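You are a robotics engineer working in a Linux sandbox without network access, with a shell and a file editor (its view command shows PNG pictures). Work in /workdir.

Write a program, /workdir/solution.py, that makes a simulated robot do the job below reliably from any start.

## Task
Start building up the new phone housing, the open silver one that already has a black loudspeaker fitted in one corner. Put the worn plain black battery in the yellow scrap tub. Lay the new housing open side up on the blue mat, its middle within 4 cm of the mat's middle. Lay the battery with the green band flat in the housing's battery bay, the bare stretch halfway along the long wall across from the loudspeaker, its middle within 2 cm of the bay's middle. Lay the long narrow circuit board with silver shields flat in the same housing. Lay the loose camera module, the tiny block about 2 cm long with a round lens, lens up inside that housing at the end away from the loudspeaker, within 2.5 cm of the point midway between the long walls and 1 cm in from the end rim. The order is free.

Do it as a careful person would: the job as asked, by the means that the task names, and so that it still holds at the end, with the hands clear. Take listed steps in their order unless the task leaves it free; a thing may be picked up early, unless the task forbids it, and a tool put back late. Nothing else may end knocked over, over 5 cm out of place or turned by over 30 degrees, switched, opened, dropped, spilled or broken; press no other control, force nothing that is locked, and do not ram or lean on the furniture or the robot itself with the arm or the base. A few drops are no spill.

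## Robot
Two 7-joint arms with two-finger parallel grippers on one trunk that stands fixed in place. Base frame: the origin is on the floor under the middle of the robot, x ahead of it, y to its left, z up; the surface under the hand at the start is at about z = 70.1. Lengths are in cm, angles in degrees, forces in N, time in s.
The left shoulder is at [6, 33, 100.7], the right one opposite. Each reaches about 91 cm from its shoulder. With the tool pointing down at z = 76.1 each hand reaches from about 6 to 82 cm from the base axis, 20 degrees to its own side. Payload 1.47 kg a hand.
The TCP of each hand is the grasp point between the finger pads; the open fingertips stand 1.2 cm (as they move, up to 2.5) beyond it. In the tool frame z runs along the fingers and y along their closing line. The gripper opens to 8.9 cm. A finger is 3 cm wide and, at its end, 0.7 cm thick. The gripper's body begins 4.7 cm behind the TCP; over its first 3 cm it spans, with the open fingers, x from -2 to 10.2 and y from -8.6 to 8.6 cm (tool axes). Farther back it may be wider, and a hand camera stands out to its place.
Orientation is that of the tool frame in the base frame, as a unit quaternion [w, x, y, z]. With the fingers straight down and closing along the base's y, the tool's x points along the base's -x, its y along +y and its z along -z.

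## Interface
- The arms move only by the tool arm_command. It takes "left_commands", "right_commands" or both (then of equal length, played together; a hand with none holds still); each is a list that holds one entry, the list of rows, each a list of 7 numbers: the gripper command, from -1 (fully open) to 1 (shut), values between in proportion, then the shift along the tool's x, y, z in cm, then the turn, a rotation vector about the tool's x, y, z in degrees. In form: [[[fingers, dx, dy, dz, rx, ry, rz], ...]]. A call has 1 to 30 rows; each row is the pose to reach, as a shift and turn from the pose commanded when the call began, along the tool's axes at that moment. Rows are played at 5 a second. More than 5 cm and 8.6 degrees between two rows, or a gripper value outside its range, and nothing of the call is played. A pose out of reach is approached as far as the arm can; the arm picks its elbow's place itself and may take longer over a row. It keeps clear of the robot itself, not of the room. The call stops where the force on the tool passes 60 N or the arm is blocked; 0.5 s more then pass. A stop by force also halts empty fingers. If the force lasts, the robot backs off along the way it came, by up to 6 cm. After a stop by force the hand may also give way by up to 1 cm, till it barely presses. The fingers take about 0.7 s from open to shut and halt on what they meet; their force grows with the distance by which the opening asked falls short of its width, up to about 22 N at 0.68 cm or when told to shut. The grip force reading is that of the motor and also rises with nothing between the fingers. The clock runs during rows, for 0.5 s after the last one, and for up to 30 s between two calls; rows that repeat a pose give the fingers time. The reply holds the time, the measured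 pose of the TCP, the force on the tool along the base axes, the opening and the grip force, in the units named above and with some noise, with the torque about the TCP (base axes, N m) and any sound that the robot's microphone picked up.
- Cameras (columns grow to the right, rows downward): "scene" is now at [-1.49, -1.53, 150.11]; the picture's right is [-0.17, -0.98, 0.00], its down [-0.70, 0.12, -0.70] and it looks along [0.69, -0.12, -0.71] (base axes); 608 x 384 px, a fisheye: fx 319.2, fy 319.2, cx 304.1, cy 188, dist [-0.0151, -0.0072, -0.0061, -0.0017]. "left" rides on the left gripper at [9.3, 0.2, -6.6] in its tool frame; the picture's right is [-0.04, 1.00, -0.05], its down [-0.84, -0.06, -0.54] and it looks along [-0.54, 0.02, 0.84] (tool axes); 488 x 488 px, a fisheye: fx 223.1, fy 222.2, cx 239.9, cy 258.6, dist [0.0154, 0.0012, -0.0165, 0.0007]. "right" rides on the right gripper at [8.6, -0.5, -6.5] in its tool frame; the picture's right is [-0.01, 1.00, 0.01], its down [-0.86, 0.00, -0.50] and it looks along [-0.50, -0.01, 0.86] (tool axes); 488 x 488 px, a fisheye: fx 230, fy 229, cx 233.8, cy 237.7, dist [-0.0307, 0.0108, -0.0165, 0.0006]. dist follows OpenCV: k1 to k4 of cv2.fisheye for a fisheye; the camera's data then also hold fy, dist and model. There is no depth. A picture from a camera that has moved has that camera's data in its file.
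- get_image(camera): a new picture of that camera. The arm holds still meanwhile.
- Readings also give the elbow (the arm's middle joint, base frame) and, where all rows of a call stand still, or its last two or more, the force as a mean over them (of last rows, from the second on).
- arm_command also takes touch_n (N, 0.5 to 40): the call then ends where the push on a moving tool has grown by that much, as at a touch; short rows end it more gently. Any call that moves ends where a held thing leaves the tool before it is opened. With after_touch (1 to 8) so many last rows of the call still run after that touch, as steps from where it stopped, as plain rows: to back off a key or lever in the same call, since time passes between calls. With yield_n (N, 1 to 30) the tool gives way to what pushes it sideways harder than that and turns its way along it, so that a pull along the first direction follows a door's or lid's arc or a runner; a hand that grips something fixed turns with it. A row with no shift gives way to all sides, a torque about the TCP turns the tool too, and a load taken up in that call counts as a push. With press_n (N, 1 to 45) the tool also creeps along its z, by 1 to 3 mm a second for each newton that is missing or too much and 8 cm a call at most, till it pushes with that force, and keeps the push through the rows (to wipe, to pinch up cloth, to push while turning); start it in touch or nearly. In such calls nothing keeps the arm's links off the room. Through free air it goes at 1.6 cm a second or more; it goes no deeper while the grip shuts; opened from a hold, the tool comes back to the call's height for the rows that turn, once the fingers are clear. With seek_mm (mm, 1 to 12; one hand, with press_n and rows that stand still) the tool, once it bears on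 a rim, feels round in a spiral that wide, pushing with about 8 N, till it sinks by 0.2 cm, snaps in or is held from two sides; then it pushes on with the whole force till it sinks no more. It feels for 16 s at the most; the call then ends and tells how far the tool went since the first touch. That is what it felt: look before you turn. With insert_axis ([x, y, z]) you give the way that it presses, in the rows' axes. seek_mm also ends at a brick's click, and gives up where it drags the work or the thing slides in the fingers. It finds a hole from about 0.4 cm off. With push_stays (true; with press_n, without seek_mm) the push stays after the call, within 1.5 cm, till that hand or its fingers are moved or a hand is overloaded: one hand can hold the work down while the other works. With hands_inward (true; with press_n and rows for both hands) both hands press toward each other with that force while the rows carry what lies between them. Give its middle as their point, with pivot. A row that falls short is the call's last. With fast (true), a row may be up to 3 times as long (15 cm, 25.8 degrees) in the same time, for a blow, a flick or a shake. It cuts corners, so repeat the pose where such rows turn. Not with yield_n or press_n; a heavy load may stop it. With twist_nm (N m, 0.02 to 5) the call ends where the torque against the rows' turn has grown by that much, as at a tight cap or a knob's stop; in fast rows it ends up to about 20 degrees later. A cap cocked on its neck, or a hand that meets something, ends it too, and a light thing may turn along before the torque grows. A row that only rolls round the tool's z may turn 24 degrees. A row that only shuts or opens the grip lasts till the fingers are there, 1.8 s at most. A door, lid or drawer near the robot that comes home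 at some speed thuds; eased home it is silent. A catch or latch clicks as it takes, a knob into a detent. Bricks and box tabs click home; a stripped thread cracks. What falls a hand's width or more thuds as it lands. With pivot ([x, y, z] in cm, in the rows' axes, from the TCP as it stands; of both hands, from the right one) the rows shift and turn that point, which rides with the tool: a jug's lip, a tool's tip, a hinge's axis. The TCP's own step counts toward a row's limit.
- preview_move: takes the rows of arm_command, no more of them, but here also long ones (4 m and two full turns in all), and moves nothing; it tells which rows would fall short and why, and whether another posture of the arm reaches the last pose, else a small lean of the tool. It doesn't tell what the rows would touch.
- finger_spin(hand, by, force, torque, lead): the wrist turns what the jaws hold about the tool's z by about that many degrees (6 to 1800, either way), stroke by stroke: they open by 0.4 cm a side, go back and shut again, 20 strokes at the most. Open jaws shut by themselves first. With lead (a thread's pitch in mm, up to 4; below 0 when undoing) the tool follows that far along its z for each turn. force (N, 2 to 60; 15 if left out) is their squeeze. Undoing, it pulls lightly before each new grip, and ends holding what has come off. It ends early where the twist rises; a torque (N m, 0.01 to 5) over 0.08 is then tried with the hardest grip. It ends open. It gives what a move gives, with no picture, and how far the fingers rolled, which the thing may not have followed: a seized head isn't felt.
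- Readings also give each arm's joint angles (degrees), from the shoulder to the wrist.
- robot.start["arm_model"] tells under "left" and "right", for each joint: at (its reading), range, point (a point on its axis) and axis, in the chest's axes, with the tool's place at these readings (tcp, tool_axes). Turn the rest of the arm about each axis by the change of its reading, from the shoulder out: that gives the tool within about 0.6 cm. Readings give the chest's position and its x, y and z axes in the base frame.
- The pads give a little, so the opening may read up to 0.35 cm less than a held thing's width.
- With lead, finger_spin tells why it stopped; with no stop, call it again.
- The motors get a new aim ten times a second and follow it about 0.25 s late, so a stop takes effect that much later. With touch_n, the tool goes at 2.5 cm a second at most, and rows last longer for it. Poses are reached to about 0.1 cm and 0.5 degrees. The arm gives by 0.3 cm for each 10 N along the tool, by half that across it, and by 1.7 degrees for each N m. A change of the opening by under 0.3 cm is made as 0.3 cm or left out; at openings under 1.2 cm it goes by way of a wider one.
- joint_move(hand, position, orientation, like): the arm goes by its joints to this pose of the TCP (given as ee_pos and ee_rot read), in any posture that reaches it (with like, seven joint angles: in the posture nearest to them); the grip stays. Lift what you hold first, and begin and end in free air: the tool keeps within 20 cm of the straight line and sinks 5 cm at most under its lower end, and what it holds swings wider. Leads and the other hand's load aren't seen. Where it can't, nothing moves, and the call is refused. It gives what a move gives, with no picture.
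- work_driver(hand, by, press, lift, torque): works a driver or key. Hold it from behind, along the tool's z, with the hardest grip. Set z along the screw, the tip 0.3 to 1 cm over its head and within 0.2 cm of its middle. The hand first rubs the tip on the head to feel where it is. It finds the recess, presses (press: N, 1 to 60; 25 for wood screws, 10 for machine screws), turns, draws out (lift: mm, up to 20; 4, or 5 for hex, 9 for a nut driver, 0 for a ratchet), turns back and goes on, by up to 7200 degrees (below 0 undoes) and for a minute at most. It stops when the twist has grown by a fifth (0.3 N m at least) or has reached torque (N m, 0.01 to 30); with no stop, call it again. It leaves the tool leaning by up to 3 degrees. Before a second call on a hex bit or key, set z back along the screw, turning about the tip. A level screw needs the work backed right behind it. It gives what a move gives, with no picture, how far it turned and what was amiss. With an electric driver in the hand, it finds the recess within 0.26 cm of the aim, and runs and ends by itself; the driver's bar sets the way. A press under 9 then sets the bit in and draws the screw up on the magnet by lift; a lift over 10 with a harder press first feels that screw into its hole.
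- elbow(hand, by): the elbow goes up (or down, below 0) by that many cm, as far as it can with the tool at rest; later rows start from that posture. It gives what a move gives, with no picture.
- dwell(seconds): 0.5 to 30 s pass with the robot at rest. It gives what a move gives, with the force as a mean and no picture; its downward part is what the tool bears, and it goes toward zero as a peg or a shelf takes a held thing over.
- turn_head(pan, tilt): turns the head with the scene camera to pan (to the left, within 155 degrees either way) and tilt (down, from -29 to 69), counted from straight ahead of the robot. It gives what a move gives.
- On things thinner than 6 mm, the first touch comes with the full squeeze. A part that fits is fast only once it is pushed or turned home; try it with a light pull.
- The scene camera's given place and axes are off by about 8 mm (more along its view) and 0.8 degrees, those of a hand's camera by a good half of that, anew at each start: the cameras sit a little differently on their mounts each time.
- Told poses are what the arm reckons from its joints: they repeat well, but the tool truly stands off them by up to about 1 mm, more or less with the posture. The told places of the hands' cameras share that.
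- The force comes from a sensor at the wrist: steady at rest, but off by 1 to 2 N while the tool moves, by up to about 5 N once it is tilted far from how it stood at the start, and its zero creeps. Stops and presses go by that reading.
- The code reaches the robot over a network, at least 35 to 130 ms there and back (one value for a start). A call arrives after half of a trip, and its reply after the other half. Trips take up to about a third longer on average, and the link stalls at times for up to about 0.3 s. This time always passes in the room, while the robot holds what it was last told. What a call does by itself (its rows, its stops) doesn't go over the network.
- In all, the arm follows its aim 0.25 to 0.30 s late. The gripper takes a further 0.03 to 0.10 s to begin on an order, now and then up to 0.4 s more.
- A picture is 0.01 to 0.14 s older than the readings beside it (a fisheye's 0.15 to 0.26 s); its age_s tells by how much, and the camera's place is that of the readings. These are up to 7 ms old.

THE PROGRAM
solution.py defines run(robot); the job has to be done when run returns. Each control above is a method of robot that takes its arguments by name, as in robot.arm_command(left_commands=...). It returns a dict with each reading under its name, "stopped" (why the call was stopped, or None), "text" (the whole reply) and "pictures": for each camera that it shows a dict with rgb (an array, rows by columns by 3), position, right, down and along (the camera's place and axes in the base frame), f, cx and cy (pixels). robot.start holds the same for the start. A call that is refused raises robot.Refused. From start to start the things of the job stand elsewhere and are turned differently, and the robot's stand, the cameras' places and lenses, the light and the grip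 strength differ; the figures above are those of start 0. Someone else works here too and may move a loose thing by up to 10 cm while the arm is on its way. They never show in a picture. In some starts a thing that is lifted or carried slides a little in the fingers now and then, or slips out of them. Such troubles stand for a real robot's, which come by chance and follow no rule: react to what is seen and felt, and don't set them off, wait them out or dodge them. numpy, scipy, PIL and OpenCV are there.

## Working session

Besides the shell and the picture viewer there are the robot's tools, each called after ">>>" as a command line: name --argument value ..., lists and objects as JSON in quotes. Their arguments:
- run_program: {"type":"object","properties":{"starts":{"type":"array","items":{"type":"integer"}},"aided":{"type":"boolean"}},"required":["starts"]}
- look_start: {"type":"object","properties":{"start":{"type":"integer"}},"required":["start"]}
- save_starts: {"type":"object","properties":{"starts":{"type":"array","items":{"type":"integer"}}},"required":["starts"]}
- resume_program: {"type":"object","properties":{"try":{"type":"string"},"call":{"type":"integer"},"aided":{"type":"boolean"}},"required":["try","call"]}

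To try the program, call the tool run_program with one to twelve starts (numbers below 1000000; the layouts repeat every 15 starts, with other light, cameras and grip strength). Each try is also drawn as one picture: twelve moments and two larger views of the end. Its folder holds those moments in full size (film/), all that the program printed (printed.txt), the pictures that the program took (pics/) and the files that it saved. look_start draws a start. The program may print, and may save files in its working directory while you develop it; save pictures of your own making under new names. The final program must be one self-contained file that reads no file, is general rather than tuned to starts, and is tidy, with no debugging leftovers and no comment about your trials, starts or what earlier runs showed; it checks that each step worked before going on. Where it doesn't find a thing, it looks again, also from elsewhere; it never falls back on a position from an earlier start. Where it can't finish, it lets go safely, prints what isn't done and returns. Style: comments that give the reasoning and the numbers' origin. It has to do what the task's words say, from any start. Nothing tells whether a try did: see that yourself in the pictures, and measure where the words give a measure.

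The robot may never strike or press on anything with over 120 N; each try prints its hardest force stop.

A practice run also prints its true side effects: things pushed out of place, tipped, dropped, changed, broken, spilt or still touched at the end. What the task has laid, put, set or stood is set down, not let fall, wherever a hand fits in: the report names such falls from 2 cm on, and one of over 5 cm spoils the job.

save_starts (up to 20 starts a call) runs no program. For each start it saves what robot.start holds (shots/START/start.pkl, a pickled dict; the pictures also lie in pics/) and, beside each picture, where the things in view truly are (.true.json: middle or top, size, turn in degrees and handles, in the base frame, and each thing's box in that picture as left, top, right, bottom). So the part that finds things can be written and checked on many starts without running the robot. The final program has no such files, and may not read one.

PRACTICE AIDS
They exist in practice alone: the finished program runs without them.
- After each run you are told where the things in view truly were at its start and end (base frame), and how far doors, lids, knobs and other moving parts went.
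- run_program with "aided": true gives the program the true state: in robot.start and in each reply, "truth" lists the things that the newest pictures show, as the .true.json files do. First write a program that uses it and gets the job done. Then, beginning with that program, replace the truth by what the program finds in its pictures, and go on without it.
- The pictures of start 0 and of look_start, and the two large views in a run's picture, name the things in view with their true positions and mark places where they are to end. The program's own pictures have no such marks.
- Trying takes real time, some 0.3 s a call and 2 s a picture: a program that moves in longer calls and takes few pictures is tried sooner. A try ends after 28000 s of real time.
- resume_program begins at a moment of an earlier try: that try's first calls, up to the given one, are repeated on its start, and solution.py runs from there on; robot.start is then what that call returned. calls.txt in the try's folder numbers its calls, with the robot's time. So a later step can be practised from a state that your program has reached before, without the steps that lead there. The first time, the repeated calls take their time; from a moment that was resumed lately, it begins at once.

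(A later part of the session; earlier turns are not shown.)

```bash
cd /workdir && cat src/12_things.py src/20_arms.py; ls src dev
```

```text
def is_blue(rgb):
    red, green, blue = np.moveaxis(rgb, -1, 0)
    return (red < 0.58 * blue) & (green > red + 10) & (blue > 0.9 * green) & (blue > 35)


def is_yellow(rgb):
    red, green, blue = np.moveaxis(rgb, -1, 0)
    return (blue < 0.5 * red) & (green > blue + 0.22 * red) & (green < red) & (red > 40)


def greenness(rgb):
    return (rgb[1] - max(rgb[0], 0.8 * rgb[2])) / (rgb[1] + 30)


def goldness(view, pose, u, v):
    """How golden the most golden sixth of a square of 1 cm is."""
    rgb = view.sample(apply(pose @ level(u, v), Sheet(1, 1, 0.08, 0.2).points))[0]
    red, green, blue = np.moveaxis(rgb, -1, 0)
    return np.percentile((np.minimum(red, 1.3 * green) - blue) / (rgb.max(axis=2) + 30), 84)


def saturation(rgb):
    return np.ptp(rgb) / (rgb.max() + 30)


def colour_at(view, pose, u, v, length, width, height):
    points = apply(pose @ level(u, v), Sheet(length, width, min(length, width) / 6, height).points)
    return np.median(view.sample(points)[0], axis=(0, 1))


def plainest(views, pose):
    """The views in the order of how near and how nearly from above they show a place."""
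    points = apply(pose, Sheet(4, 4, 2).points)
    return sorted(views, key=lambda view: -np.mean(view.sample(points)[1] * view.steepness(points)) ** 3
                  / np.linalg.norm(place_of(view.pose) - place_of(pose)))


def shows_lens(view, pose):
    """Whether there is silver all round a dark lens, and a colourless cable."""
    angle, radius = np.meshgrid(np.arange(8) * np.pi / 4, np.linspace(0.1, 0.45, 8))
    rings = np.dstack([radius * np.cos(angle) - 0.46, radius * np.sin(angle), 0 * angle + 0.45])
    rgb = view.sample(apply(pose, rings))[0]
    lens, block = np.median(rgb[:3].mean(axis=2)), rgb[4:].min(axis=2).max(axis=0)
    cable = colour_at(view, pose, 0.5, 0, 0.4, 0.3, 0.15)
    return block.min() > 1.15 * lens + 10 and saturation(cable) < 0.35


def has_marks(part, views, pose):
    """Tells a part by its colours from other things with like edges."""
    views = plainest(views, pose)[:2]
    view = views[0]
    if part is MODULE:
        return any(shows_lens(view, pose) for view in views)
    if part is HOUSING:  # a black loudspeaker round a grey cover: the old housing has none
        def contrast(sign):
            one, cover, other = (colour_at(view, pose, sign * u, sign * -2.7, 0.7, 0.7, 0.4).mean()
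                                 for u in (-6.9, -5.45, -4.0))
            return cover / (max(one, other) + 9)
        return contrast(1) > max(1.15, contrast(-1))
    if part is BOARD:  # gold connectors beside colourless shields; glare can bleach one or the other
        gold = [[goldness(view, pose, u, v) - max(abs(goldness(view, pose, shield, -0.87)) for shield in (-3.6, 2.2))
                 for u, v in ((-4.7, -0.87), (3.4, -0.87), (4.0, 0.8))] for view in views]
        return np.max(gold, axis=0).mean() > 0.07
    # A battery is black (grey levels of 45 to 85); the worn one has no green, even just beyond its ends.
    black = [colour_at(view, pose, u, 0, 1.5, 3.4, 0.35) for u in (-3.5, -1, 1.5)]
    stripes = [3.5] if part is NEW_BATTERY else np.linspace(-5.5, 5.5, 12)
    green = max(greenness(colour_at(view, pose, u, 0, 0.5, 3.6, 0.35)) for u in stripes) - greenness(black[1])
    return (all(rgb.mean() < 125 and saturation(rgb) < 0.3 for rgb in black)
            and (green > 0.1) == (part is NEW_BATTERY))


def outlines(mask):
    return cv2.findContours(mask.astype(np.uint8), cv2.RETR_EXTERNAL, cv2.CHAIN_APPROX_NONE)[0]


def filled(mask):
    closed = cv2.morphologyEx(mask.astype(np.uint8), cv2.MORPH_CLOSE, square(2))
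    return cv2.drawContours(closed, outlines(closed), -1, 1, cv2.FILLED)


def boxes(mask, sheet, centre, radius):
    """Pose (u along it), length and width of each blob in a mask, largest first, without
    appendages thinner than twice `radius`."""
    disc = cv2.getStructuringElement(cv2.MORPH_ELLIPSE, square(radius / sheet.cell).shape)
    solid = cv2.morphologyEx(filled(mask), cv2.MORPH_OPEN, disc)
    for outline in sorted(outlines(solid), key=cv2.contourArea, reverse=True):
        (column, row), size, yaw = cv2.minAreaRect(outline)
        pose = centre @ level(sheet.u[0] + column * sheet.cell, sheet.v[0] + row * sheet.cell, 0,
                              yaw + 90 * (size[1] > size[0]))
        yield pose, max(size) * sheet.cell, min(size) * sheet.cell


def colour_share(test, views, points):
    """For each point, the share of the views that see it in which it has a colour."""
    hits, total = 0, 1e-6
    for view in views:
        rgb, clear = view.sample(points)
        weight = clear * view.steepness(points) ** 4
        hits, total = hits + weight * test(cv2.blur(rgb, (3, 3))), total + weight
    return hits / total


def find_mat(views, height):
    """The mat's pose (x away from the robot, y along it), its depth and its length, or None."""
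    sheet, centre = Sheet(80, 120, 0.25), level(55, 0, height)
    blue = colour_share(is_blue, views, apply(centre, sheet.points)) > 0.4
    for pose, length, depth in boxes(blue, sheet, centre, 1.5):
        if length * depth > 700:  # about half of the mat's 45 x 30 cm
            return level(*place_of(pose), wrap(2 * (yaw_of(pose) - 90)) / 2), depth, length
    return None


TUB_HEIGHT = 4.5  # give or take 0.3


def find_tubs(views, centre, span, slack=0):
    """Pose, length and width of what is yellow and about 14 x 8.5 cm. On the plane of the rim
    all views agree on its outline; from one side only, it looks up to `slack` larger."""
    sheet = Sheet(span, span, span / 300, TUB_HEIGHT)
    yellow = colour_share(lambda rgb: filled(is_yellow(rgb)), views, apply(centre, sheet.points)) > 0.9
    return [box for box in boxes(yellow, sheet, centre, 2.6)  # printed suns and brass tools are thinner
            if 11 < box[1] < 17 + slack and 6.5 < box[2] < 11 + slack]


def silhouette(view, pose, length, width, height):
    """The pixels that a box covers."""
    corners = product(np.linspace(-0.5, 0.5, 7) * length, np.linspace(-0.5, 0.5, 5) * width, (0, height))
    hull = cv2.convexHull(view.pixels(apply(pose, list(corners))).round().astype(np.int32))
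    return cv2.fillConvexPoly(np.zeros(view.grey.shape, np.uint8), hull, 1) > 0


# ------------------------------------------------------------------------------- calibration

def match_spot(spot, window):
    """Offset (cells) of a small picture from the middle of a larger one, if it is unmistakable."""
    likeness = cv2.matchTemplate(window, spot, cv2.TM_CCOEFF_NORMED)
    _, best, _, (x, y) = cv2.minMaxLoc(likeness)
    reach = len(likeness) // 2
    if best < 0.85 or max(abs(x - reach), abs(y - reach)) == reach:
        return None
    n = likeness[y - 1:y + 2, x - 1:x + 2].copy()
    skew = (n[0, 0] + n[2, 2] - n[0, 2] - n[2, 0]) / 4
    bend = np.array([[n[1, 0] + n[1, 2] - 2 * best, skew], [skew, n[0, 1] + n[2, 1] - 2 * best]])
    likeness[max(y - 4, 0):y + 5, max(x - 4, 0):x + 5] = 0
    if np.linalg.eigvalsh(bend).max() > -0.012 or likeness.max() > best - 0.06:
        return None  # a mere line, or a repeating pattern
    return [x - reach, y - reach] - np.linalg.solve(bend, [n[1, 2] - n[1, 0], n[2, 1] - n[0, 1]]) / 2


def track_corners(views, centre):
    """Rays to corners on the bench that show in three views or more: corners x views x 3,
    zero where a view doesn't show a corner."""
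    sheet = Sheet(56, 70, 0.1)
    points = apply(centre, sheet.points)
    half, reach = 11, 31  # cells: spots of 2.3 cm, sought up to 2 cm off
    tops = []
    for view in views:
        rgb, clear = view.sample(points)
        usable = (clear * view.steepness(points) > 0.62).astype(np.uint8)
        tops.append((cv2.GaussianBlur(rgb, (0, 0), 0.8), cv2.erode(usable, square(half + 1))))
    unused = np.zeros(points.shape[:2], np.uint8)
    unused[reach:-reach, reach:-reach] = 1
    tracks = []
    for top, usable in tops:
        corners = cv2.goodFeaturesToTrack(top.mean(axis=2), 150, 0.004, 14, mask=usable & unused, blockSize=9)
        for x, y in [] if corners is None else corners.reshape(-1, 2).astype(int).tolist():
            spot = top[y - half:y + half + 1, x - half:x + half + 1]
            rays = np.zeros((len(views), 3))
            for ray, view, (other, shown) in zip(rays, views, tops):
                window = other[y - reach:y + reach + 1, x - reach:x + reach + 1]
                offset = match_spot(spot, window) if shown[y, x] else None
                if offset is not None:
                    ray[:] = view.rays(view.pixels(points[y, x] + centre[:3, :2] @ offset * sheet.cell))
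            if rays.any(axis=1).sum() >= 3:
                tracks.append(rays)
                cv2.circle(unused, (x, y), 10, 0, -1)
    return np.array(tracks)


def calibrate(views, centre):
    """Each hand camera's mounting error (some 5 mm and half a degree), by making the rays to
    each corner on the bench meet. None if they can't be made to."""
    rays = track_corners(views, centre)
    if len(rays) < 30:
        return None
    shown = rays.any(axis=2)
    cameras = sorted({view.camera for view in views})
    noise = 0.04  # of a ray's miss, and of where the arm truly stood for a view
    spread = np.r_[np.full(6 * len(cameras), 0.45), np.full(3 * len(views), noise)]

    def mounts(x):
        return dict(zip(cameras, x[:6 * len(cameras)].reshape(-1, 6)))

    def meet(x, weight):
        """By how much each ray misses the point that is nearest to all rays of its corner."""
        for view in views:
            view.mount(mounts(x)[view.camera])
        poses = np.array([view.pose for view in views])
        eyes = poses[:, :3, 3] + x[6 * len(cameras):].reshape(-1, 3)
        along = np.einsum("jab,kjb->kja", poses[:, :3, :3], rays)
        across = np.eye(3) - along[..., None] * along[..., None, :]
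        weighed = across * weight[..., None, None]
        points = np.linalg.solve(weighed.sum(axis=1) + 1e-9 * np.eye(3),
                                 np.einsum("kjab,jb->ka", weighed, eyes)[..., None])[..., 0]
        return np.einsum("kjab,kjb->kja", across, points[:, None] - eyes)

    def residuals(x, weight):
        misses = meet(x, weight) * np.sqrt(weight)[..., None]
        return np.r_[misses[shown].ravel() / noise, x / spread]

    x, weight = np.zeros(len(spread)), shown.astype(float)
    for tolerance in (0.4, 0.15, 0.06, noise):  # false matches lose their weight step by step
        weight = shown / (1 + (meet(x, weight) ** 2).sum(axis=2) / tolerance ** 2) ** 2
        x = least_squares(residuals, x, args=(weight,), method="lm", max_nfev=4 * (len(x) + 1)).x
    misses = np.linalg.norm(meet(x, weight), axis=2)[shown]
    return mounts(x) if np.median(misses) < 2 * noise else None


# -------------------------------------------------------------------------------------- arms

class Setback(Exception):
    """Something went wrong that a fresh look and another try may put right."""


class Shortfall(Setback):
    """A hand couldn't quite reach a pose."""


WIDEST = 8.9
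POINT_DOWN = np.diag([1.0, -1.0, -1.0])
CAMERA = np.array([9.0, 0.0, -6.6])  # roughly, in the tool frame; only for choosing viewpoints


def aimed(heading, lean=0.0):
    """Fingers down and the camera toward `heading`; `lean` swings the fingertips that way."""
    return turn(heading * UP) @ POINT_DOWN @ turn([0, lean, 0])


def raised(pose, by):
    return level(0, 0, by) @ pose


def tip_height(tool, opening):
    return apply(tool, [[x, 0, fingertip(opening)] for x in (-1.5, 1.5)])[:, 2].min()


def holding(grip, flip, lean):
    """The tool's pose in a part's frame, with the fingertips level with its underside.
    A leaning finger meets a thin part only with its lowest corner, so the more it leans,
    the nearer to the gripping point that corner is put."""
    rotation = aimed(0, lean)
    corner = np.array([-np.interp(lean, [0, 10, 30], [1.5, 0.6, 0.15]), 0, 0])
    tool = frame(corner - rotation @ [-1.5, 0, fingertip(grip.width)], rotation)
    return level(grip.u, grip.v, 0, grip.yaw + flip) @ tool


class Arm:
    def __init__(self, robot, side):
        self.robot, self.side, self.reading = robot, side, robot.start
        self.outward = 1 if side == "left" else -1
        self.shoulder = np.array(robot.start["chest position"]) + [6, 33 * self.outward, 0]
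        # Out of the other arm's way and of the head camera's view of the bench.
        self.rest = frame([32, 38 * self.outward, 103], aimed(0))
        self.asked = self.opening
        self.mount, self.cast = np.zeros(6), None  # of its camera

    @property
    def tool(self):
        w, x, y, z = self.reading[f"{self.side}_ee_rot"]
        return frame(self.reading[f"{self.side}_ee_pos"], Rotation.from_quat([x, y, z, w]).as_matrix())

    @property
    def opening(self):
        return self.reading[f"{self.side}_opening"]

    @property
    def moment(self):
        return np.array(self.reading[f"{self.side}_moment"])

    def radial(self, pose):
        return bearing(place_of(pose) - self.shoulder)

    def coordinates(self, tool):
        """Place, lean (two numbers) and heading. The last joint can't pass the heading at
        which the camera faces the shoulder, so that is where the heading wraps."""
        upright = tool[:3, :3] @ POINT_DOWN
        _, _, z, w = Rotation.from_matrix(upright).as_quat()
        heading = self.radial(tool) + wrap(2 * bearing([w, z]) - self.radial(tool))
        lean = Rotation.from_matrix(turn(-heading * UP) @ upright).as_rotvec(degrees=True)
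        return np.r_[place_of(tool), lean[:2], heading]

    def strain(self, tool):
        """How awkward a pose is, infinite if out of reach. The wrist lies 24.7 cm behind the
        TCP and 7.6 cm aside, and at most 65 cm from the shoulder (from the arm's model)."""
        reach = apply(tool, [0, 0, -24.7]) - self.shoulder
        along = reach @ tool[:3, 2]
        stretch = np.hypot(along, np.linalg.norm(reach - along * tool[:3, 2]) - 7.6)
        twist = abs(wrap(yaw_of(tool) - self.radial(tool)))
        return stretch / 20 + twist / 40 if 22 < stretch < 64 and twist < 150 else np.inf

    def command(self, rows, **options):
        fingers = float(np.clip(1 - 2 * self.asked / WIDEST, -1, 1))
        rows = [[fingers, *map(float, row)] for row in rows]
        self.reading = self.robot.arm_command(**{f"{self.side}_commands": [rows]}, **options)
        return self.reading["stopped"]

    def follow(self, goal, shares, **options):
        """Goes by these shares of the way to `goal`, one a row. Gives why it stopped, if it did."""
        begin, end = self.coordinates(self.tool), self.coordinates(goal)
        path = [frame(c[:3], turn(c[5] * UP) @ turn([c[3], c[4], 0]) @ POINT_DOWN)
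                for c in begin + np.outer(shares, end - begin)]
        for first in range(0, len(path), 30):
            steps = [within(self.tool, pose) for pose in path[first:first + 30]]
            stopped = self.command([[*place_of(step), *Rotation.from_matrix(step[:3, :3]).as_rotvec(degrees=True)]
                                    for step in steps], **options)
            if stopped:
                return stopped
        return None

    def move(self, goal, stride=4.0, **options):
        opening = self.opening
        for _ in range(3):
            way = self.coordinates(goal) - self.coordinates(self.tool)
            rows = int(max(np.linalg.norm(way[:3]) / stride, np.linalg.norm(way[3:]) / 7)) + 1
            stopped = self.follow(goal, np.arange(1, rows + 1) / rows, **options)
            # Fingers that come off the ground can be taken for a lost load; the opening tells.
            if "left the tool" not in str(stopped) or self.opening < opening - 0.3:
                break
        if stopped:
            raise Setback(stopped)
        if apart(self.tool, goal) > 1:
            raise Shortfall(f"the {self.side} hand fell short")

    def feel(self, goal, beyond=0.0):
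        """Goes straight to `goal`, and `beyond` it, or to the first touch; the last 8 mm go
        slowly, as a stop takes effect late. Gives how far short of `goal` it ended."""
        way = place_of(goal) - place_of(self.tool)
        way /= np.linalg.norm(way)
        end = level(*(way * beyond)) @ goal
        slow = np.arange(0, 0.8 + beyond, 0.12) if beyond else [0]
        for _ in range(4):  # 3 N is little over the sensor's noise: a true touch repeats
            begin = place_of(self.tool)
            length = max((place_of(end) - begin) @ way, 0.01)
            to_go = np.r_[slow, np.arange(slow[-1] + 0.4, length, 0.4)][::-1]
            stopped = self.follow(end, 1 - to_go[to_go < length] / length, touch_n=3)
            short = (place_of(goal) - place_of(self.tool)) @ way
            if not stopped or (place_of(self.tool) - begin) @ way < 0.1:
                break
        return short

    def set_opening(self, width):
        self.asked = width
        self.command([[0] * 6] * 2)

    def squeeze(self, width):
        """Shuts on a thing of this width, and gives whether it is held. Asking for 0.7 cm less
        gives the full squeeze. Small steps keep a finger that rides up on an edge from striking
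        hard, and a thin thing that has been missed from being turned on edge."""
        for step in np.arange(width - 0.8, self.opening - 0.3, 0.38)[::-1]:
            self.set_opening(step)
            if self.opening < width - 0.3:
                break
        return abs(self.opening - width) < 0.3

    def rise(self, floor):
        """Straight up till the fingertips are at least at the height `floor`."""
        lack = floor - tip_height(self.tool, self.opening)
        if lack > 0.3:
            self.move(raised(self.tool, lack), stride=1.5)

    def unfold(self):
        """Into the posture that all later moves begin from: elbow up, camera outward."""
        x, y, z, w = Rotation.from_matrix(self.rest[:3, :3]).as_quat().tolist()
        self.reading = self.robot.joint_move(hand=self.side, position=place_of(self.rest).tolist(),
                                             orientation=[w, x, y, z], like=[0, -20, 0, 125, 0, 75, 0])

    def draw_back(self):
        """From the start pose toward the own shoulder, without turning the tool."""
        shift = apply(np.linalg.inv(self.tool), [38, 26 * self.outward, 103])
        rows = min(int(np.linalg.norm(shift) / 3) + 1, 30)
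        self.command([[*(shift * row / rows), 0, 0, 0] for row in range(1, rows + 1)])

    def lift_elbow(self):
        """Left to itself the elbow sinks outward, toward whatever stands beside the work."""
        elbow = self.reading[f"{self.side}_elbow"] - self.shoulder
        if elbow @ turn(self.radial(self.tool) * UP)[:, 1] * self.outward > 6:
            self.reading = self.robot.elbow(hand=self.side, by=20)

    def viewpoint(self, eye, floor, heading=None, lean=12):
        """A tool pose with the camera as near to `eye` as reach and the fingertips allow."""
        eye = np.array(eye, float)
        radial = bearing(eye - self.shoulder)
        for _ in range(40):
            rotation = aimed(radial if heading is None else heading, lean)
            tool = frame(eye - rotation @ CAMERA, rotation)
            tool = raised(tool, max(0, floor - tip_height(tool, WIDEST)))
            if np.isfinite(self.strain(tool)):
                return tool
            too_far = np.linalg.norm(eye - self.shoulder) > 55
            if too_far and lean < 35:
                lean += 4
            else:
                eye += turn(radial * UP) @ [-1.5 if too_far else 1.5, 0, 0]
        raise Setback("no viewpoint is within reach")

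    def picture(self):
        self.reading = self.robot.dwell(seconds=0.5)  # pictures are up to 0.26 s old
        view = View(self.side, self.robot.get_image(camera=self.side)["pictures"][self.side], self.cast)
        self.cast = view.cast  # kept from the first picture: close-ups show too little of the bench
        view.mount(self.mount)
        view.hide_gripper(self.tool, self.opening)
        return view
dev:
build.sh
cal.py
e1.py
e14.py
e15.py
e16.py
e17.py
e2.py
e3.py
ed.py
ev.sh
fix005.pkl
geo.py
lg.sh
lib0.py
mech.py
mont.py
old.py
ortho1.py
rec.py
res.py
t10.py
t2.py
t3.py
t4.py
t5.py
t6.py
t7.py
t8.py
t9.py
t_fit.py
t_search.py
top.py
tr.py
truth.py
x1.py
x2.py
x3.py
x4.py
x5.py
x6.py

src:
10_vision.py
12_things.py
20_arms.py
30_job.py
90_dev.py
```

```bash
cd /workdir && sed -n 228,375p src/30_job.py
```

```text
    def candidates(self, part, views, centre, length, width, spacing=4):
        """Poses worth a closer look. A part may lie up to 3 cm up, on the tool case's lid."""
        for height in (3, 0, 1.5) if centre[2, 3] > self.bench + 1.5 else (0, 3, 1.5):
            plane = level(*centre[:2, 3], self.mat[2, 3] + height)
            found = search(part, views, plane, length, width, 200 if part is MODULE else 60)
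            if part is HOUSING:  # once filled, it is known by its outline and its loudspeaker alone
                score, pose = search(part.outline, views, plane, length, width, 1)[0]
                found += [(score, pose @ level(0, 0, 0, flip)) for flip in (0, 180) if score > SURE_OUTLINE]
            chosen = []
            for score, pose in sorted(found, key=by_score, reverse=True):
                if (score > 0.7 * SURE[part] and all(apart(pose, other) > spacing for other in chosen)
                        and has_marks(part, views, pose)):
                    chosen.append(pose)
            yield from chosen[:4]

    def leads(self, part):
        """Places to look for a part: where it was, round that, then all over the bench."""
        everywhere = self.mat @ level(14, -4, 3 * (part is HOUSING)), 66, 84
        if part in self.seen:
            last = self.seen[part]
            yield last
            yield from islice(self.candidates(part, [self.look_down(last, 25)], last, 32, 32), 2)
            yield last
        else:
            yield from islice(self.candidates(part, self.overview, *everywhere), 3)
        self.survey(3)
        yield from islice(self.candidates(part, self.overview, *everywhere), 4)
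        for x, y in product((12, 28, -4), (0, 16, -16)):  # from close by, patch by patch
            yield self.mat @ level(x, y)

    def refine(self, part, views, guess):
        """(by how much the likeness is more than enough, pose), if the part shows near the guess."""
        for look, sure in ((part.outline, SURE_OUTLINE), (part, SURE[part])):
            # Among close neighbours a free height lets each view settle on another's edge.
            score, pose = max((fit(look, views, guess, freedom) for freedom in (LYING, LEVEL)), key=by_score)
            if part is not MODULE and score > 0.7 * sure:
                tilted_score, tilted = fit(look, views, pose, FREE)
                if tilted_score > score and tilt_of(tilted) > 4.5:  # less is lost in the noise
                    score, pose = tilted_score, tilted
            if score > sure and has_marks(part, views, pose) and pose[2, 3] > self.bench - 0.6:
                return score - sure, pose
            # A part that has fallen across the housing hides some of its rim, or its loudspeaker.
            if part is HOUSING and part in self.seen and score > 0.65 and alike(pose, self.seen[part]):
                return score - 0.65, pose
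        return None

    def measure(self, part, lead, aside=0.0):
        """The part's pose from a close look at a place, or None if it isn't near there."""
        views = self.look_closely(lead, aside=aside)
        margin, pose = unmoved = self.refine(part, views, lead) or (0, None)
        if margin > 0.12 and apart(pose, lead) < 0.6:
            return pose
        matches = (self.refine(part, views, guess) for guess in self.candidates(part, views, lead, 20, 20, 1))
        return max(unmoved, next(filter(None, matches), unmoved), key=by_score)[1]

    def locate(self, part):
        for lead, aside in zip(self.leads(part), cycle((0, 4, -4))):  # from aside the glare is another
            pose = self.measure(part, lead, aside)
            if pose is not None and apart(pose, self.close[0]) > 6:
                pose = self.measure(part, pose, aside)
            if pose is not None:
                self.seen[part] = pose
                return pose
            self.close = None
        raise Lost(f"{part.name} isn't to be found")

    def tub_leads(self):
        if self.tub is not None:
            yield self.tub
        for scene in self.look_about():
            for pose, _, _ in find_tubs([scene], level(65, 0, self.bench), 130, slack=7)[:2]:
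                yield pose

    def locate_tub(self):
        for lead in self.tub_leads():
            for _ in range(3):
                found = find_tubs(self.look_closely(lead, 1.5), lead, 40, slack=3)
                if not found:
                    break
                if apart(found[0][0], lead) < 1.5:  # else look again: from aside it seems too wide
                    self.tub, *self.tub_size = found[0]
                    return
                lead = found[0][0]
        raise Lost("the yellow tub isn't to be found")

    # .............................................................................. judging

    def lies_right(self, part, pose):
        if part is WORN_BATTERY:
            corners = apply(pose, list(product((-5, 5), (-2.1, 2.1), (0,))))
            return inside(corners, self.tub, *self.tub_size).all() and corners[:, 2].max() < self.bench + 3
        if part is HOUSING:  # 4 cm are allowed; 1 cm is kept for the error of the mat's middle
            return apart(pose, self.mat) < 3 and tilt_of(pose) < 3 and pose[2, 3] < self.mat[2, 3] + 0.4
        local = within(self.seen[HOUSING], pose)
        if self.crowds(part, pose) or tilt_of(local) > 12 or local[2, 3] > 0.45:
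            return False
        if part is MODULE:  # 2.5 cm and 2 cm are allowed, less a margin for measuring
            return apart(local, level(*MODULE_SPOT)) < 2.3
        return part is BOARD or apart(local, level(*BAY)) < 1.7

    def crowds(self, part, pose):
        """Whether a part lies on a fitting or on an earlier part, or in the way of a later one."""
        housing, covered = self.seen[HOUSING], footprint(part, pose, inset=0.08)
        for other in SLOTS:
            places = [self.seen[other]] if self.in_housing(other) else []
            if not places or other not in laid_before(part):
                places.append(slots(other, housing)[0])
            if other is not part and all(overlap(covered, footprint(other, place)) for place in places):
                return True
        return overlap(covered, [rectangle(housing, *fitting) for fitting in FITTINGS])

    def in_housing(self, part):
        return part in SLOTS and part in self.seen and inside(place_of(self.seen[part]), self.seen[HOUSING],
                                                              HOUSING.length, HOUSING.width)

    # ............................................................................. handling

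    def plan(self, pose, goals, grips):
        """The easiest (arm, grip, tool in the part's frame, goal) that reaches both ends.
        Leaning the hand gains up to 12 cm of reach, but holds a thin part by less of the pads."""
        best, least = None, np.inf
        for (rank, grip), flip, lean, arm in product(enumerate(grips), (0, 180), (0, *range(10, 41, 5)), self.arms):
            hold = holding(grip, flip, lean)
            effort = 12 * rank + lean + max(arm.strain(raised(pose @ hold, up)) for up in (0, 7))
            if effort < least:
                for goal in goals:
                    total = (effort + max(arm.strain(raised(goal @ hold, up)) for up in (0, 7))
                             + apart(goal, goals[0]) + 2 * tilt_of(goal))
                    if total < least:
                        best, least = (arm, grip, hold, goal), total
        return best

    def pick(self, part, pose, arm, grip, hold):
        """The parts are 2 to 7 mm thick and the fingertips are rounded, so the open fingers first
        touch what the part lies on, and close while they bear on that."""
        wide = min(grip.width + (0.8 if part is BOARD else 1.1), WIDEST)
        growth = fingertip(grip.width) - fingertip(wide)  # the tips come forward as they close
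        down = pose @ hold @ level(0, 0, growth)
        above = level(*(2 * pose[:3, 2])) @ down
        self.travel(arm, above, wide)
        self.close = None
        unloaded = arm.moment
        blocked = arm.feel(above) > 0.3
        if not blocked:
            view = arm.picture()
            fits = (fit(look, [view], pose, LYING) for look in (part, part.outline))
            if not any(score > 0.6 * SURE[part] and apart(now, pose) < 0.5 for score, now in fits):
                raise Setback(f"{part.name} is no longer where it was seen")
```

```bash
cd /workdir && cat src/90_dev.py dev/x6.py dev/build.sh dev/ed.py dev/ev.sh dev/tr.py dev/res.py; ls runs | tail -20
```

```text
# ======== dev recorder ========
import pickle as _pk, time as _tm, traceback as _tb
_LOG=open('log.txt','w'); _T={}; _S={'n':0,'calls':0,'t':0,'last':None}
np.set_printoptions(precision=2,suppress=True,linewidth=220)
_NM={HOUSING:'new phone housing',BOARD:'logic board',MODULE:'camera module',NEW_BATTERY:'new phone battery',WORN_BATTERY:'worn phone battery'}
def _f(x):
    if isinstance(x,np.ndarray) and x.shape==(4,4): return '<%.2f %.2f %.2f y%.1f t%.1f>'%(*x[:3,3],yaw_of(x),min(tilt_of(x),180-tilt_of(x)))
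    if isinstance(x,np.ndarray): return str(x) if x.size<14 else f'arr{x.shape}'
    if isinstance(x,(float,np.floating)): return '%.2f'%x
    if isinstance(x,Part): return x.name[4:]+'/o'*x.on_blue
    if isinstance(x,Grip): return f'G({x.u},{x.v},{x.yaw},{x.width})'
    if isinstance(x,Arm): return x.side
    if isinstance(x,View): return f'v{getattr(x,"n","?")}'
    if isinstance(x,Job): return ''
    if isinstance(x,dict): return '{'+' '.join(f'{_f(k)}:{_f(v)}' for k,v in x.items())+'}'
    if isinstance(x,(list,tuple)): return '['+' '.join(_f(y) for y in x[:5])+(' ..' if len(x)>5 else '')+']'
    if callable(x): return 'fn'
    return str(x)
def _log(*a): print('%3d %5.1f'%(_S['calls'],_S['t']),*map(_f,a),file=_LOG,flush=True)
def _tp(name):
    t=_T.get(name)
    if t and 'centre' in t: return level(t['centre'][0],t['centre'][1],t['centre'][2]-t['size'][2]/2,t['yaw']+90)
def _err(part,P):
    part=[p for p in _NM if p.name==part.name][0]; T=_tp(_NM.get(part))
    if T is None or P is None: return ''
    d=within(T,P); return 'ERR %s yaw %.1f truetilt %s'%(d[:3,3],wrap(2*yaw_of(d))/2,_T[_NM[part]].get('tilt'))
class _Proxy:
    def __init__(s,r): s._r=r; s.start=r.start; s.Refused=r.Refused; _S['last']=r.start
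    def __getattr__(s,k):
        fn=getattr(s._r,k)
        def call(**kw):
            try: r=fn(**kw)
            except s._r.Refused as e: _log('REFUSED',k,str(e)); raise
            _S['calls']+=1
            for t in r.get('truth') or []: _T[t['name']]=t
            if 'left_ee_pos' in r: _S['last']=r; _S['t']=r['t']
            ex=[l for l in r['text'].split('\n') if l and not l.startswith(('left_','right_','chest','head','t:','taken')) and 'allow' not in l and 'as much as was asked' not in l and 'stops so far' not in l]
            if k=='get_image':
                c=kw['camera']; p=dict(r['pictures'][c]); p['cam']=c; p['truth']=dict(_T); L=_S['last']
                if c!='scene':
                    w,x,y,z=L[c+'_ee_rot']; p['tool']=(np.array(L[c+'_ee_pos']),Rotation.from_quat([x,y,z,w]).as_matrix()); p['opening']=L[c+'_opening']
                p['rgb']=cv2.imencode('.png',np.ascontiguousarray(p['rgb']))[1]
                _pk.dump(p,open(f'p{_S["n"]:03d}_{c}.pkl','wb')); _S['n']+=1
            elif k!='dwell':
                h=kw.get('hand') or ('left' if 'left_commands' in kw else 'right')
                _log('      .',k[:5],h[0],np.array(r[h+'_ee_pos']),'o',r[h+'_opening'],'F',np.array(r[h+'_ft_force']),'M',np.array(r[h+'_moment']),'el',np.array(r[h+'_elbow']).round(),'J',np.array(r[h+'_joint angles']).round().astype(int))
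            if ex: _log('   !',' | '.join(ex)[:200])
            return r
        return call
def _wrap(owner,name,pre=False):
    fn=owner[name] if isinstance(owner,dict) else getattr(owner,name,None)
    if fn is None: return
    def w(*a,**k):
        if pre: _log('>',name,*a,*k.values())
        t=_tm.process_time(); r=fn(*a,**k)
        if name=='picture': r.n=_S['n']-1; return r
        if name=='calibrate' and r: _pk.dump(r,open('mounts.pkl','wb'))
        if name=='fit':
            if len(a[3])==2: _S.setdefault('inhand',[]).append(r); return r
            if r[0]>0.45 or len(a[3])==3: _log('   fit',a[0],a[1],len(a[3]),'->',r,'moved %.2f'%apart(a[2],r[1]),_err(a[0],r[1]))
            return r
        if name=='look_at_load':
            if _S.get('inhand'):
                b=max(_S.pop('inhand'),key=lambda x:x[0]); _log('   inhand',a[1],b[0],'change',within(_S['exp'],b[1]),_err(_S['part'],b[1]),'| nominal',_err(_S['part'],_S['exp']))
            return r
        if name=='lies_right' and a[1] in SLOTS:
            H,P=_tp(_NM[HOUSING]),_tp(_NM[a[1]])
            _log('= lies_right',a[1],r,'local',within(a[0].seen[HOUSING],a[2]),'true',within(H,P) if H is not None and P is not None else '',_T.get(_NM[a[1]],{}).get('tilt')); return r
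        if name=='plan': return r
        if not pre: _log('=',name,*a,'->',r,'(%.1fs)'%(_tm.process_time()-t),_err(a[1],r) if name=='locate' else '')
        return r
    def w2(job,*a,**k):
        _S['exp']=job.load.pose; _S['part']=job.load.part; return w(job,*a,**k)
    if isinstance(owner,dict): owner[name]=w
    else: setattr(owner,name,w2 if name=='look_at_load' else w)
for _n in ('fit','calibrate','find_mat','find_tubs'): _wrap(globals(),_n)
for _n in ('locate','lies_right','plan','tub_is_there','housing_is_there','look_at_load'): _wrap(Job,_n)
for _n in ('pick','carry','lower','slide','put_back','survey','dislodge','stage'): _wrap(Job,_n,True)
for _n in ('feel','picture'): _wrap(Arm,_n)
_run=run
def run(robot):
    import builtins
    def pr(*a,**k):
        if 'file' in k or not str(a[0]).startswith('Trying'): builtins.print(*a,**k)
        if 'file' not in k: _log('PRINT',*a)
    globals()['print']=pr
    try: globals().get('_test',_run)(_Proxy(robot))
    except Exception: _log(_tb.format_exc()); raise
    _log('END pics',_S['n'],'cpu',_tm.process_time(),{k:_T[k] for k in ('blue silicone mat','scrap tub') if k in _T})
# deliberate drops during carries, to exercise the recovery
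_carry=Job.carry; _left={}
_DROPS={HOUSING:[(3,13)],MODULE:[],BOARD:[(0.5,7)],NEW_BATTERY:[(0.5,8)],WORN_BATTERY:[]}
def _c(self,goal,height):
    load=self.load; d=apart(load.pose,goal)
    if 'rng' not in _left: _left['rng']=np.random.default_rng(int(self.robot.start['pictures']['scene']['rgb'].sum())%100000+globals().get('_SEED',0))
    if d>8 and _DROPS[load.part]:
        r=min(_left['rng'].uniform(*_DROPS[load.part][0]),d-1)
        try:
            load.arm.move(raised(load.arm.tool,height-load.pose[2,3]),stride=1); self.check_load()
            n=int(max(d/2,np.abs(load.arm.coordinates(goal@load.hold)-load.arm.coordinates(load.arm.tool))[3:].sum()/7))+1
            load.arm.follow(raised(goal,height-goal[2,3])@load.hold,np.arange(1,n+1)/n*(1-r/d))
        finally: self.check_load()
        _DROPS[load.part].pop(0); _log('PRINT test drop',load.part,r)
        load.arm.set_opening(min(load.grip.width+0.6,8.9)); load.arm.set_opening(load.grip.width-0.8); self.check_load()
    return _carry(self,goal,height)
Job.carry=_c
#!/bin/bash
# build.sh [dev [extra.py]]
cd /workdir; cat src/[0-8]*.py > solution.py
if [ "$1" = dev ]; then cat src/90_dev.py $2 >> solution.py; fi
python3 -m py_compile solution.py && wc -l solution.py
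def sub(p,a,b,n=1):
    p='/workdir/src/'+p; s=open(p).read()
    assert s.count(a)>=1,(p,a); assert n==0 or s.count(a)==n,(p,a,s.count(a))
    open(p,'w').write(s.replace(a,b))
def span(p,a,z,b):
    """replace from a up to (not including) z"""
    p='/workdir/src/'+p; s=open(p).read(); assert s.count(a)==1,(a,s.count(a)); i=s.index(a); j=s.index(z,i+1) if z else len(s)
    open(p,'w').write(s[:i]+b+s[j:])
V,T,A,J='10_vision.py','12_things.py','20_arms.py','30_job.py'
#!/bin/bash
cd /workdir/dev; ./lg.sh "$1" 'PRINT\|> slide\|> stage\|Traceback' 200 | sed 's/Trying again: //; s/PRINT//; s/<.*>//; s/the //g; s/new //;s/circuit //;s/camera //; s/a finger met something beside/BLK/; s/fingers didn.t close on/MISS/; s/slipped out of fingers/SLIP/; s/is no longer where it was seen/GONE/;s/test drop/DROP/; s/> slide/sl/; s/battery/bat/;s/housing/hou/; s/Done: all.*/DONE/; s/doesn.t lie as it was seen/NOTASSEEN/' | awk '/^==/{printf "\n%s: ",$2;next}{$2="";printf "%s;",$0}' | sed 's/  */ /g' | cut -c1-${2:-700}; echo
# tr.py run from to : compact trace of tries
import sys,re
L=open(f'/workdir/runs/{sys.argv[1]}/log.txt').read().split('\n'); a,b=map(int,sys.argv[2:4]); o=''; last=''
for l in L:
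    m=re.match(r'\s*(\d+) +\S+ +(.*)',l)
    if not m or not a<=int(m[1])<=b: continue
    s=m[2].replace(' t0.0','').replace('new ','').replace('circuit ','').replace('camera ','')
    if s.startswith('. arm'): last=re.search(r' o (\S+)',s)[1]
    elif s.startswith('= lies_right') and 'local' in s: print('\n'+m[1],s[13:].replace('local ','').replace('True','T').replace('False','F').replace('true ',''),end=' ')
    elif s.startswith('= locate') and ('worn' in s or len(sys.argv)>4): print('\n'+m[1],re.sub(r'\(.*s\)','',s[9:]),end=' ')
    elif s.startswith('> pick'): print(s.split()[2][:4],re.search(r'G\([^,]*',s)[0]+')',re.findall(r' t[\d.]+>',s) or '',end=' ')
    elif s.startswith('> slide'): print('slide',s.split()[2][:4],s.split('>')[-1],end=' ')
    elif s.startswith('= feel'): print('f'+s.split('->')[1].split()[0],end=' ')
    elif s.startswith('!'): print(s[:40],end=' ')
    elif s.startswith('PRINT'): print('o'+last,s.replace('PRINT','').replace('Trying again: ','').replace('the ','')[:24],end='|')
print()
# res.py run-glob : final verdict from the last recorded truth of aided runs
from rec import *
for d in sorted(glob.glob('/workdir/runs/'+sys.argv[1])):
    T=pickle.load(open(sorted(glob.glob(d+'/p[0-9]*.pkl'))[-1],'rb'))['truth']; H=tpose(T['new phone housing']); s=os.path.basename(d)
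    s+=' h %.1f t%d'%(np.hypot(*(H[:2,3]-T['blue silicone mat']['centre'][:2])),T['new phone housing']['tilt'])
    s+=' | w %.1f t%d'%(np.hypot(*(np.array(T['worn phone battery']['centre'][:2])-T['scrap tub']['top'][:2])),T['worn phone battery']['tilt'])
    for k in ('camera module','logic board','new phone battery'):
        L=S.within(H,tpose(T[k])); s+=' | %s %s y%.0f t%d'%(k[0],L[:3,3],S.yaw_of(L),T[k]['tilt'])
    print(s)
016_start14
016_start4
016_start7
016_start9
017_start100
017_start101
017_start104
017_start105
017_start106
017_start109
017_start112
017_start114
018_start105
018_start122
018_start123
018_start125
018_start126
018_start128
018_start132
018_start133
```

```bash
cd /workdir && for d in runs/0{09,1[0-8]}_*; do [ -f $d/log.txt ] && awk -v d=$(basename $d) '/test drop/{skip=1} /slipped out/{ if(skip){skip=0} else {sub(/.*again: /,""); sub(/ slipped.*/,""); printf "%s:%s\n",d,$0} }' $d/log.txt; done | awk -F: '{a[$1]=a[$1] "; " $2} END{for(k in a) print k, a[k]}' | sort | sed 's/the //g' | cut -c1-200
```

```text
009_start1 ; worn battery; worn battery
009_start2 ; new battery; new battery
010_start1 ; 241 398.7 PRINT setback circuit board; circuit board; circuit board; 464 724.1 PRINT setback new battery; new battery
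010_start2 ;  94 159.7 PRINT setback worn battery; 114 188.2 PRINT setback worn battery; new battery
014_start12 ; circuit board
014_start8 ; new housing
015_start0 ; circuit board
015_start12 ; worn battery
015_start3 ; worn battery; circuit board
015_start7 ; worn battery; worn battery; worn battery; new housing; new housing
016_start11 ; worn battery
016_start14 ; circuit board
016_start7 ; new battery; new battery; new housing; circuit board
016_start9 ; worn battery
017_start100 ; circuit board; new battery
017_start101 ; worn battery; circuit board
017_start104 ; new housing
017_start114 ; worn battery; new housing; circuit board
018_start128 ; worn battery; new battery
018_start133 ; new battery; new battery; new battery
```

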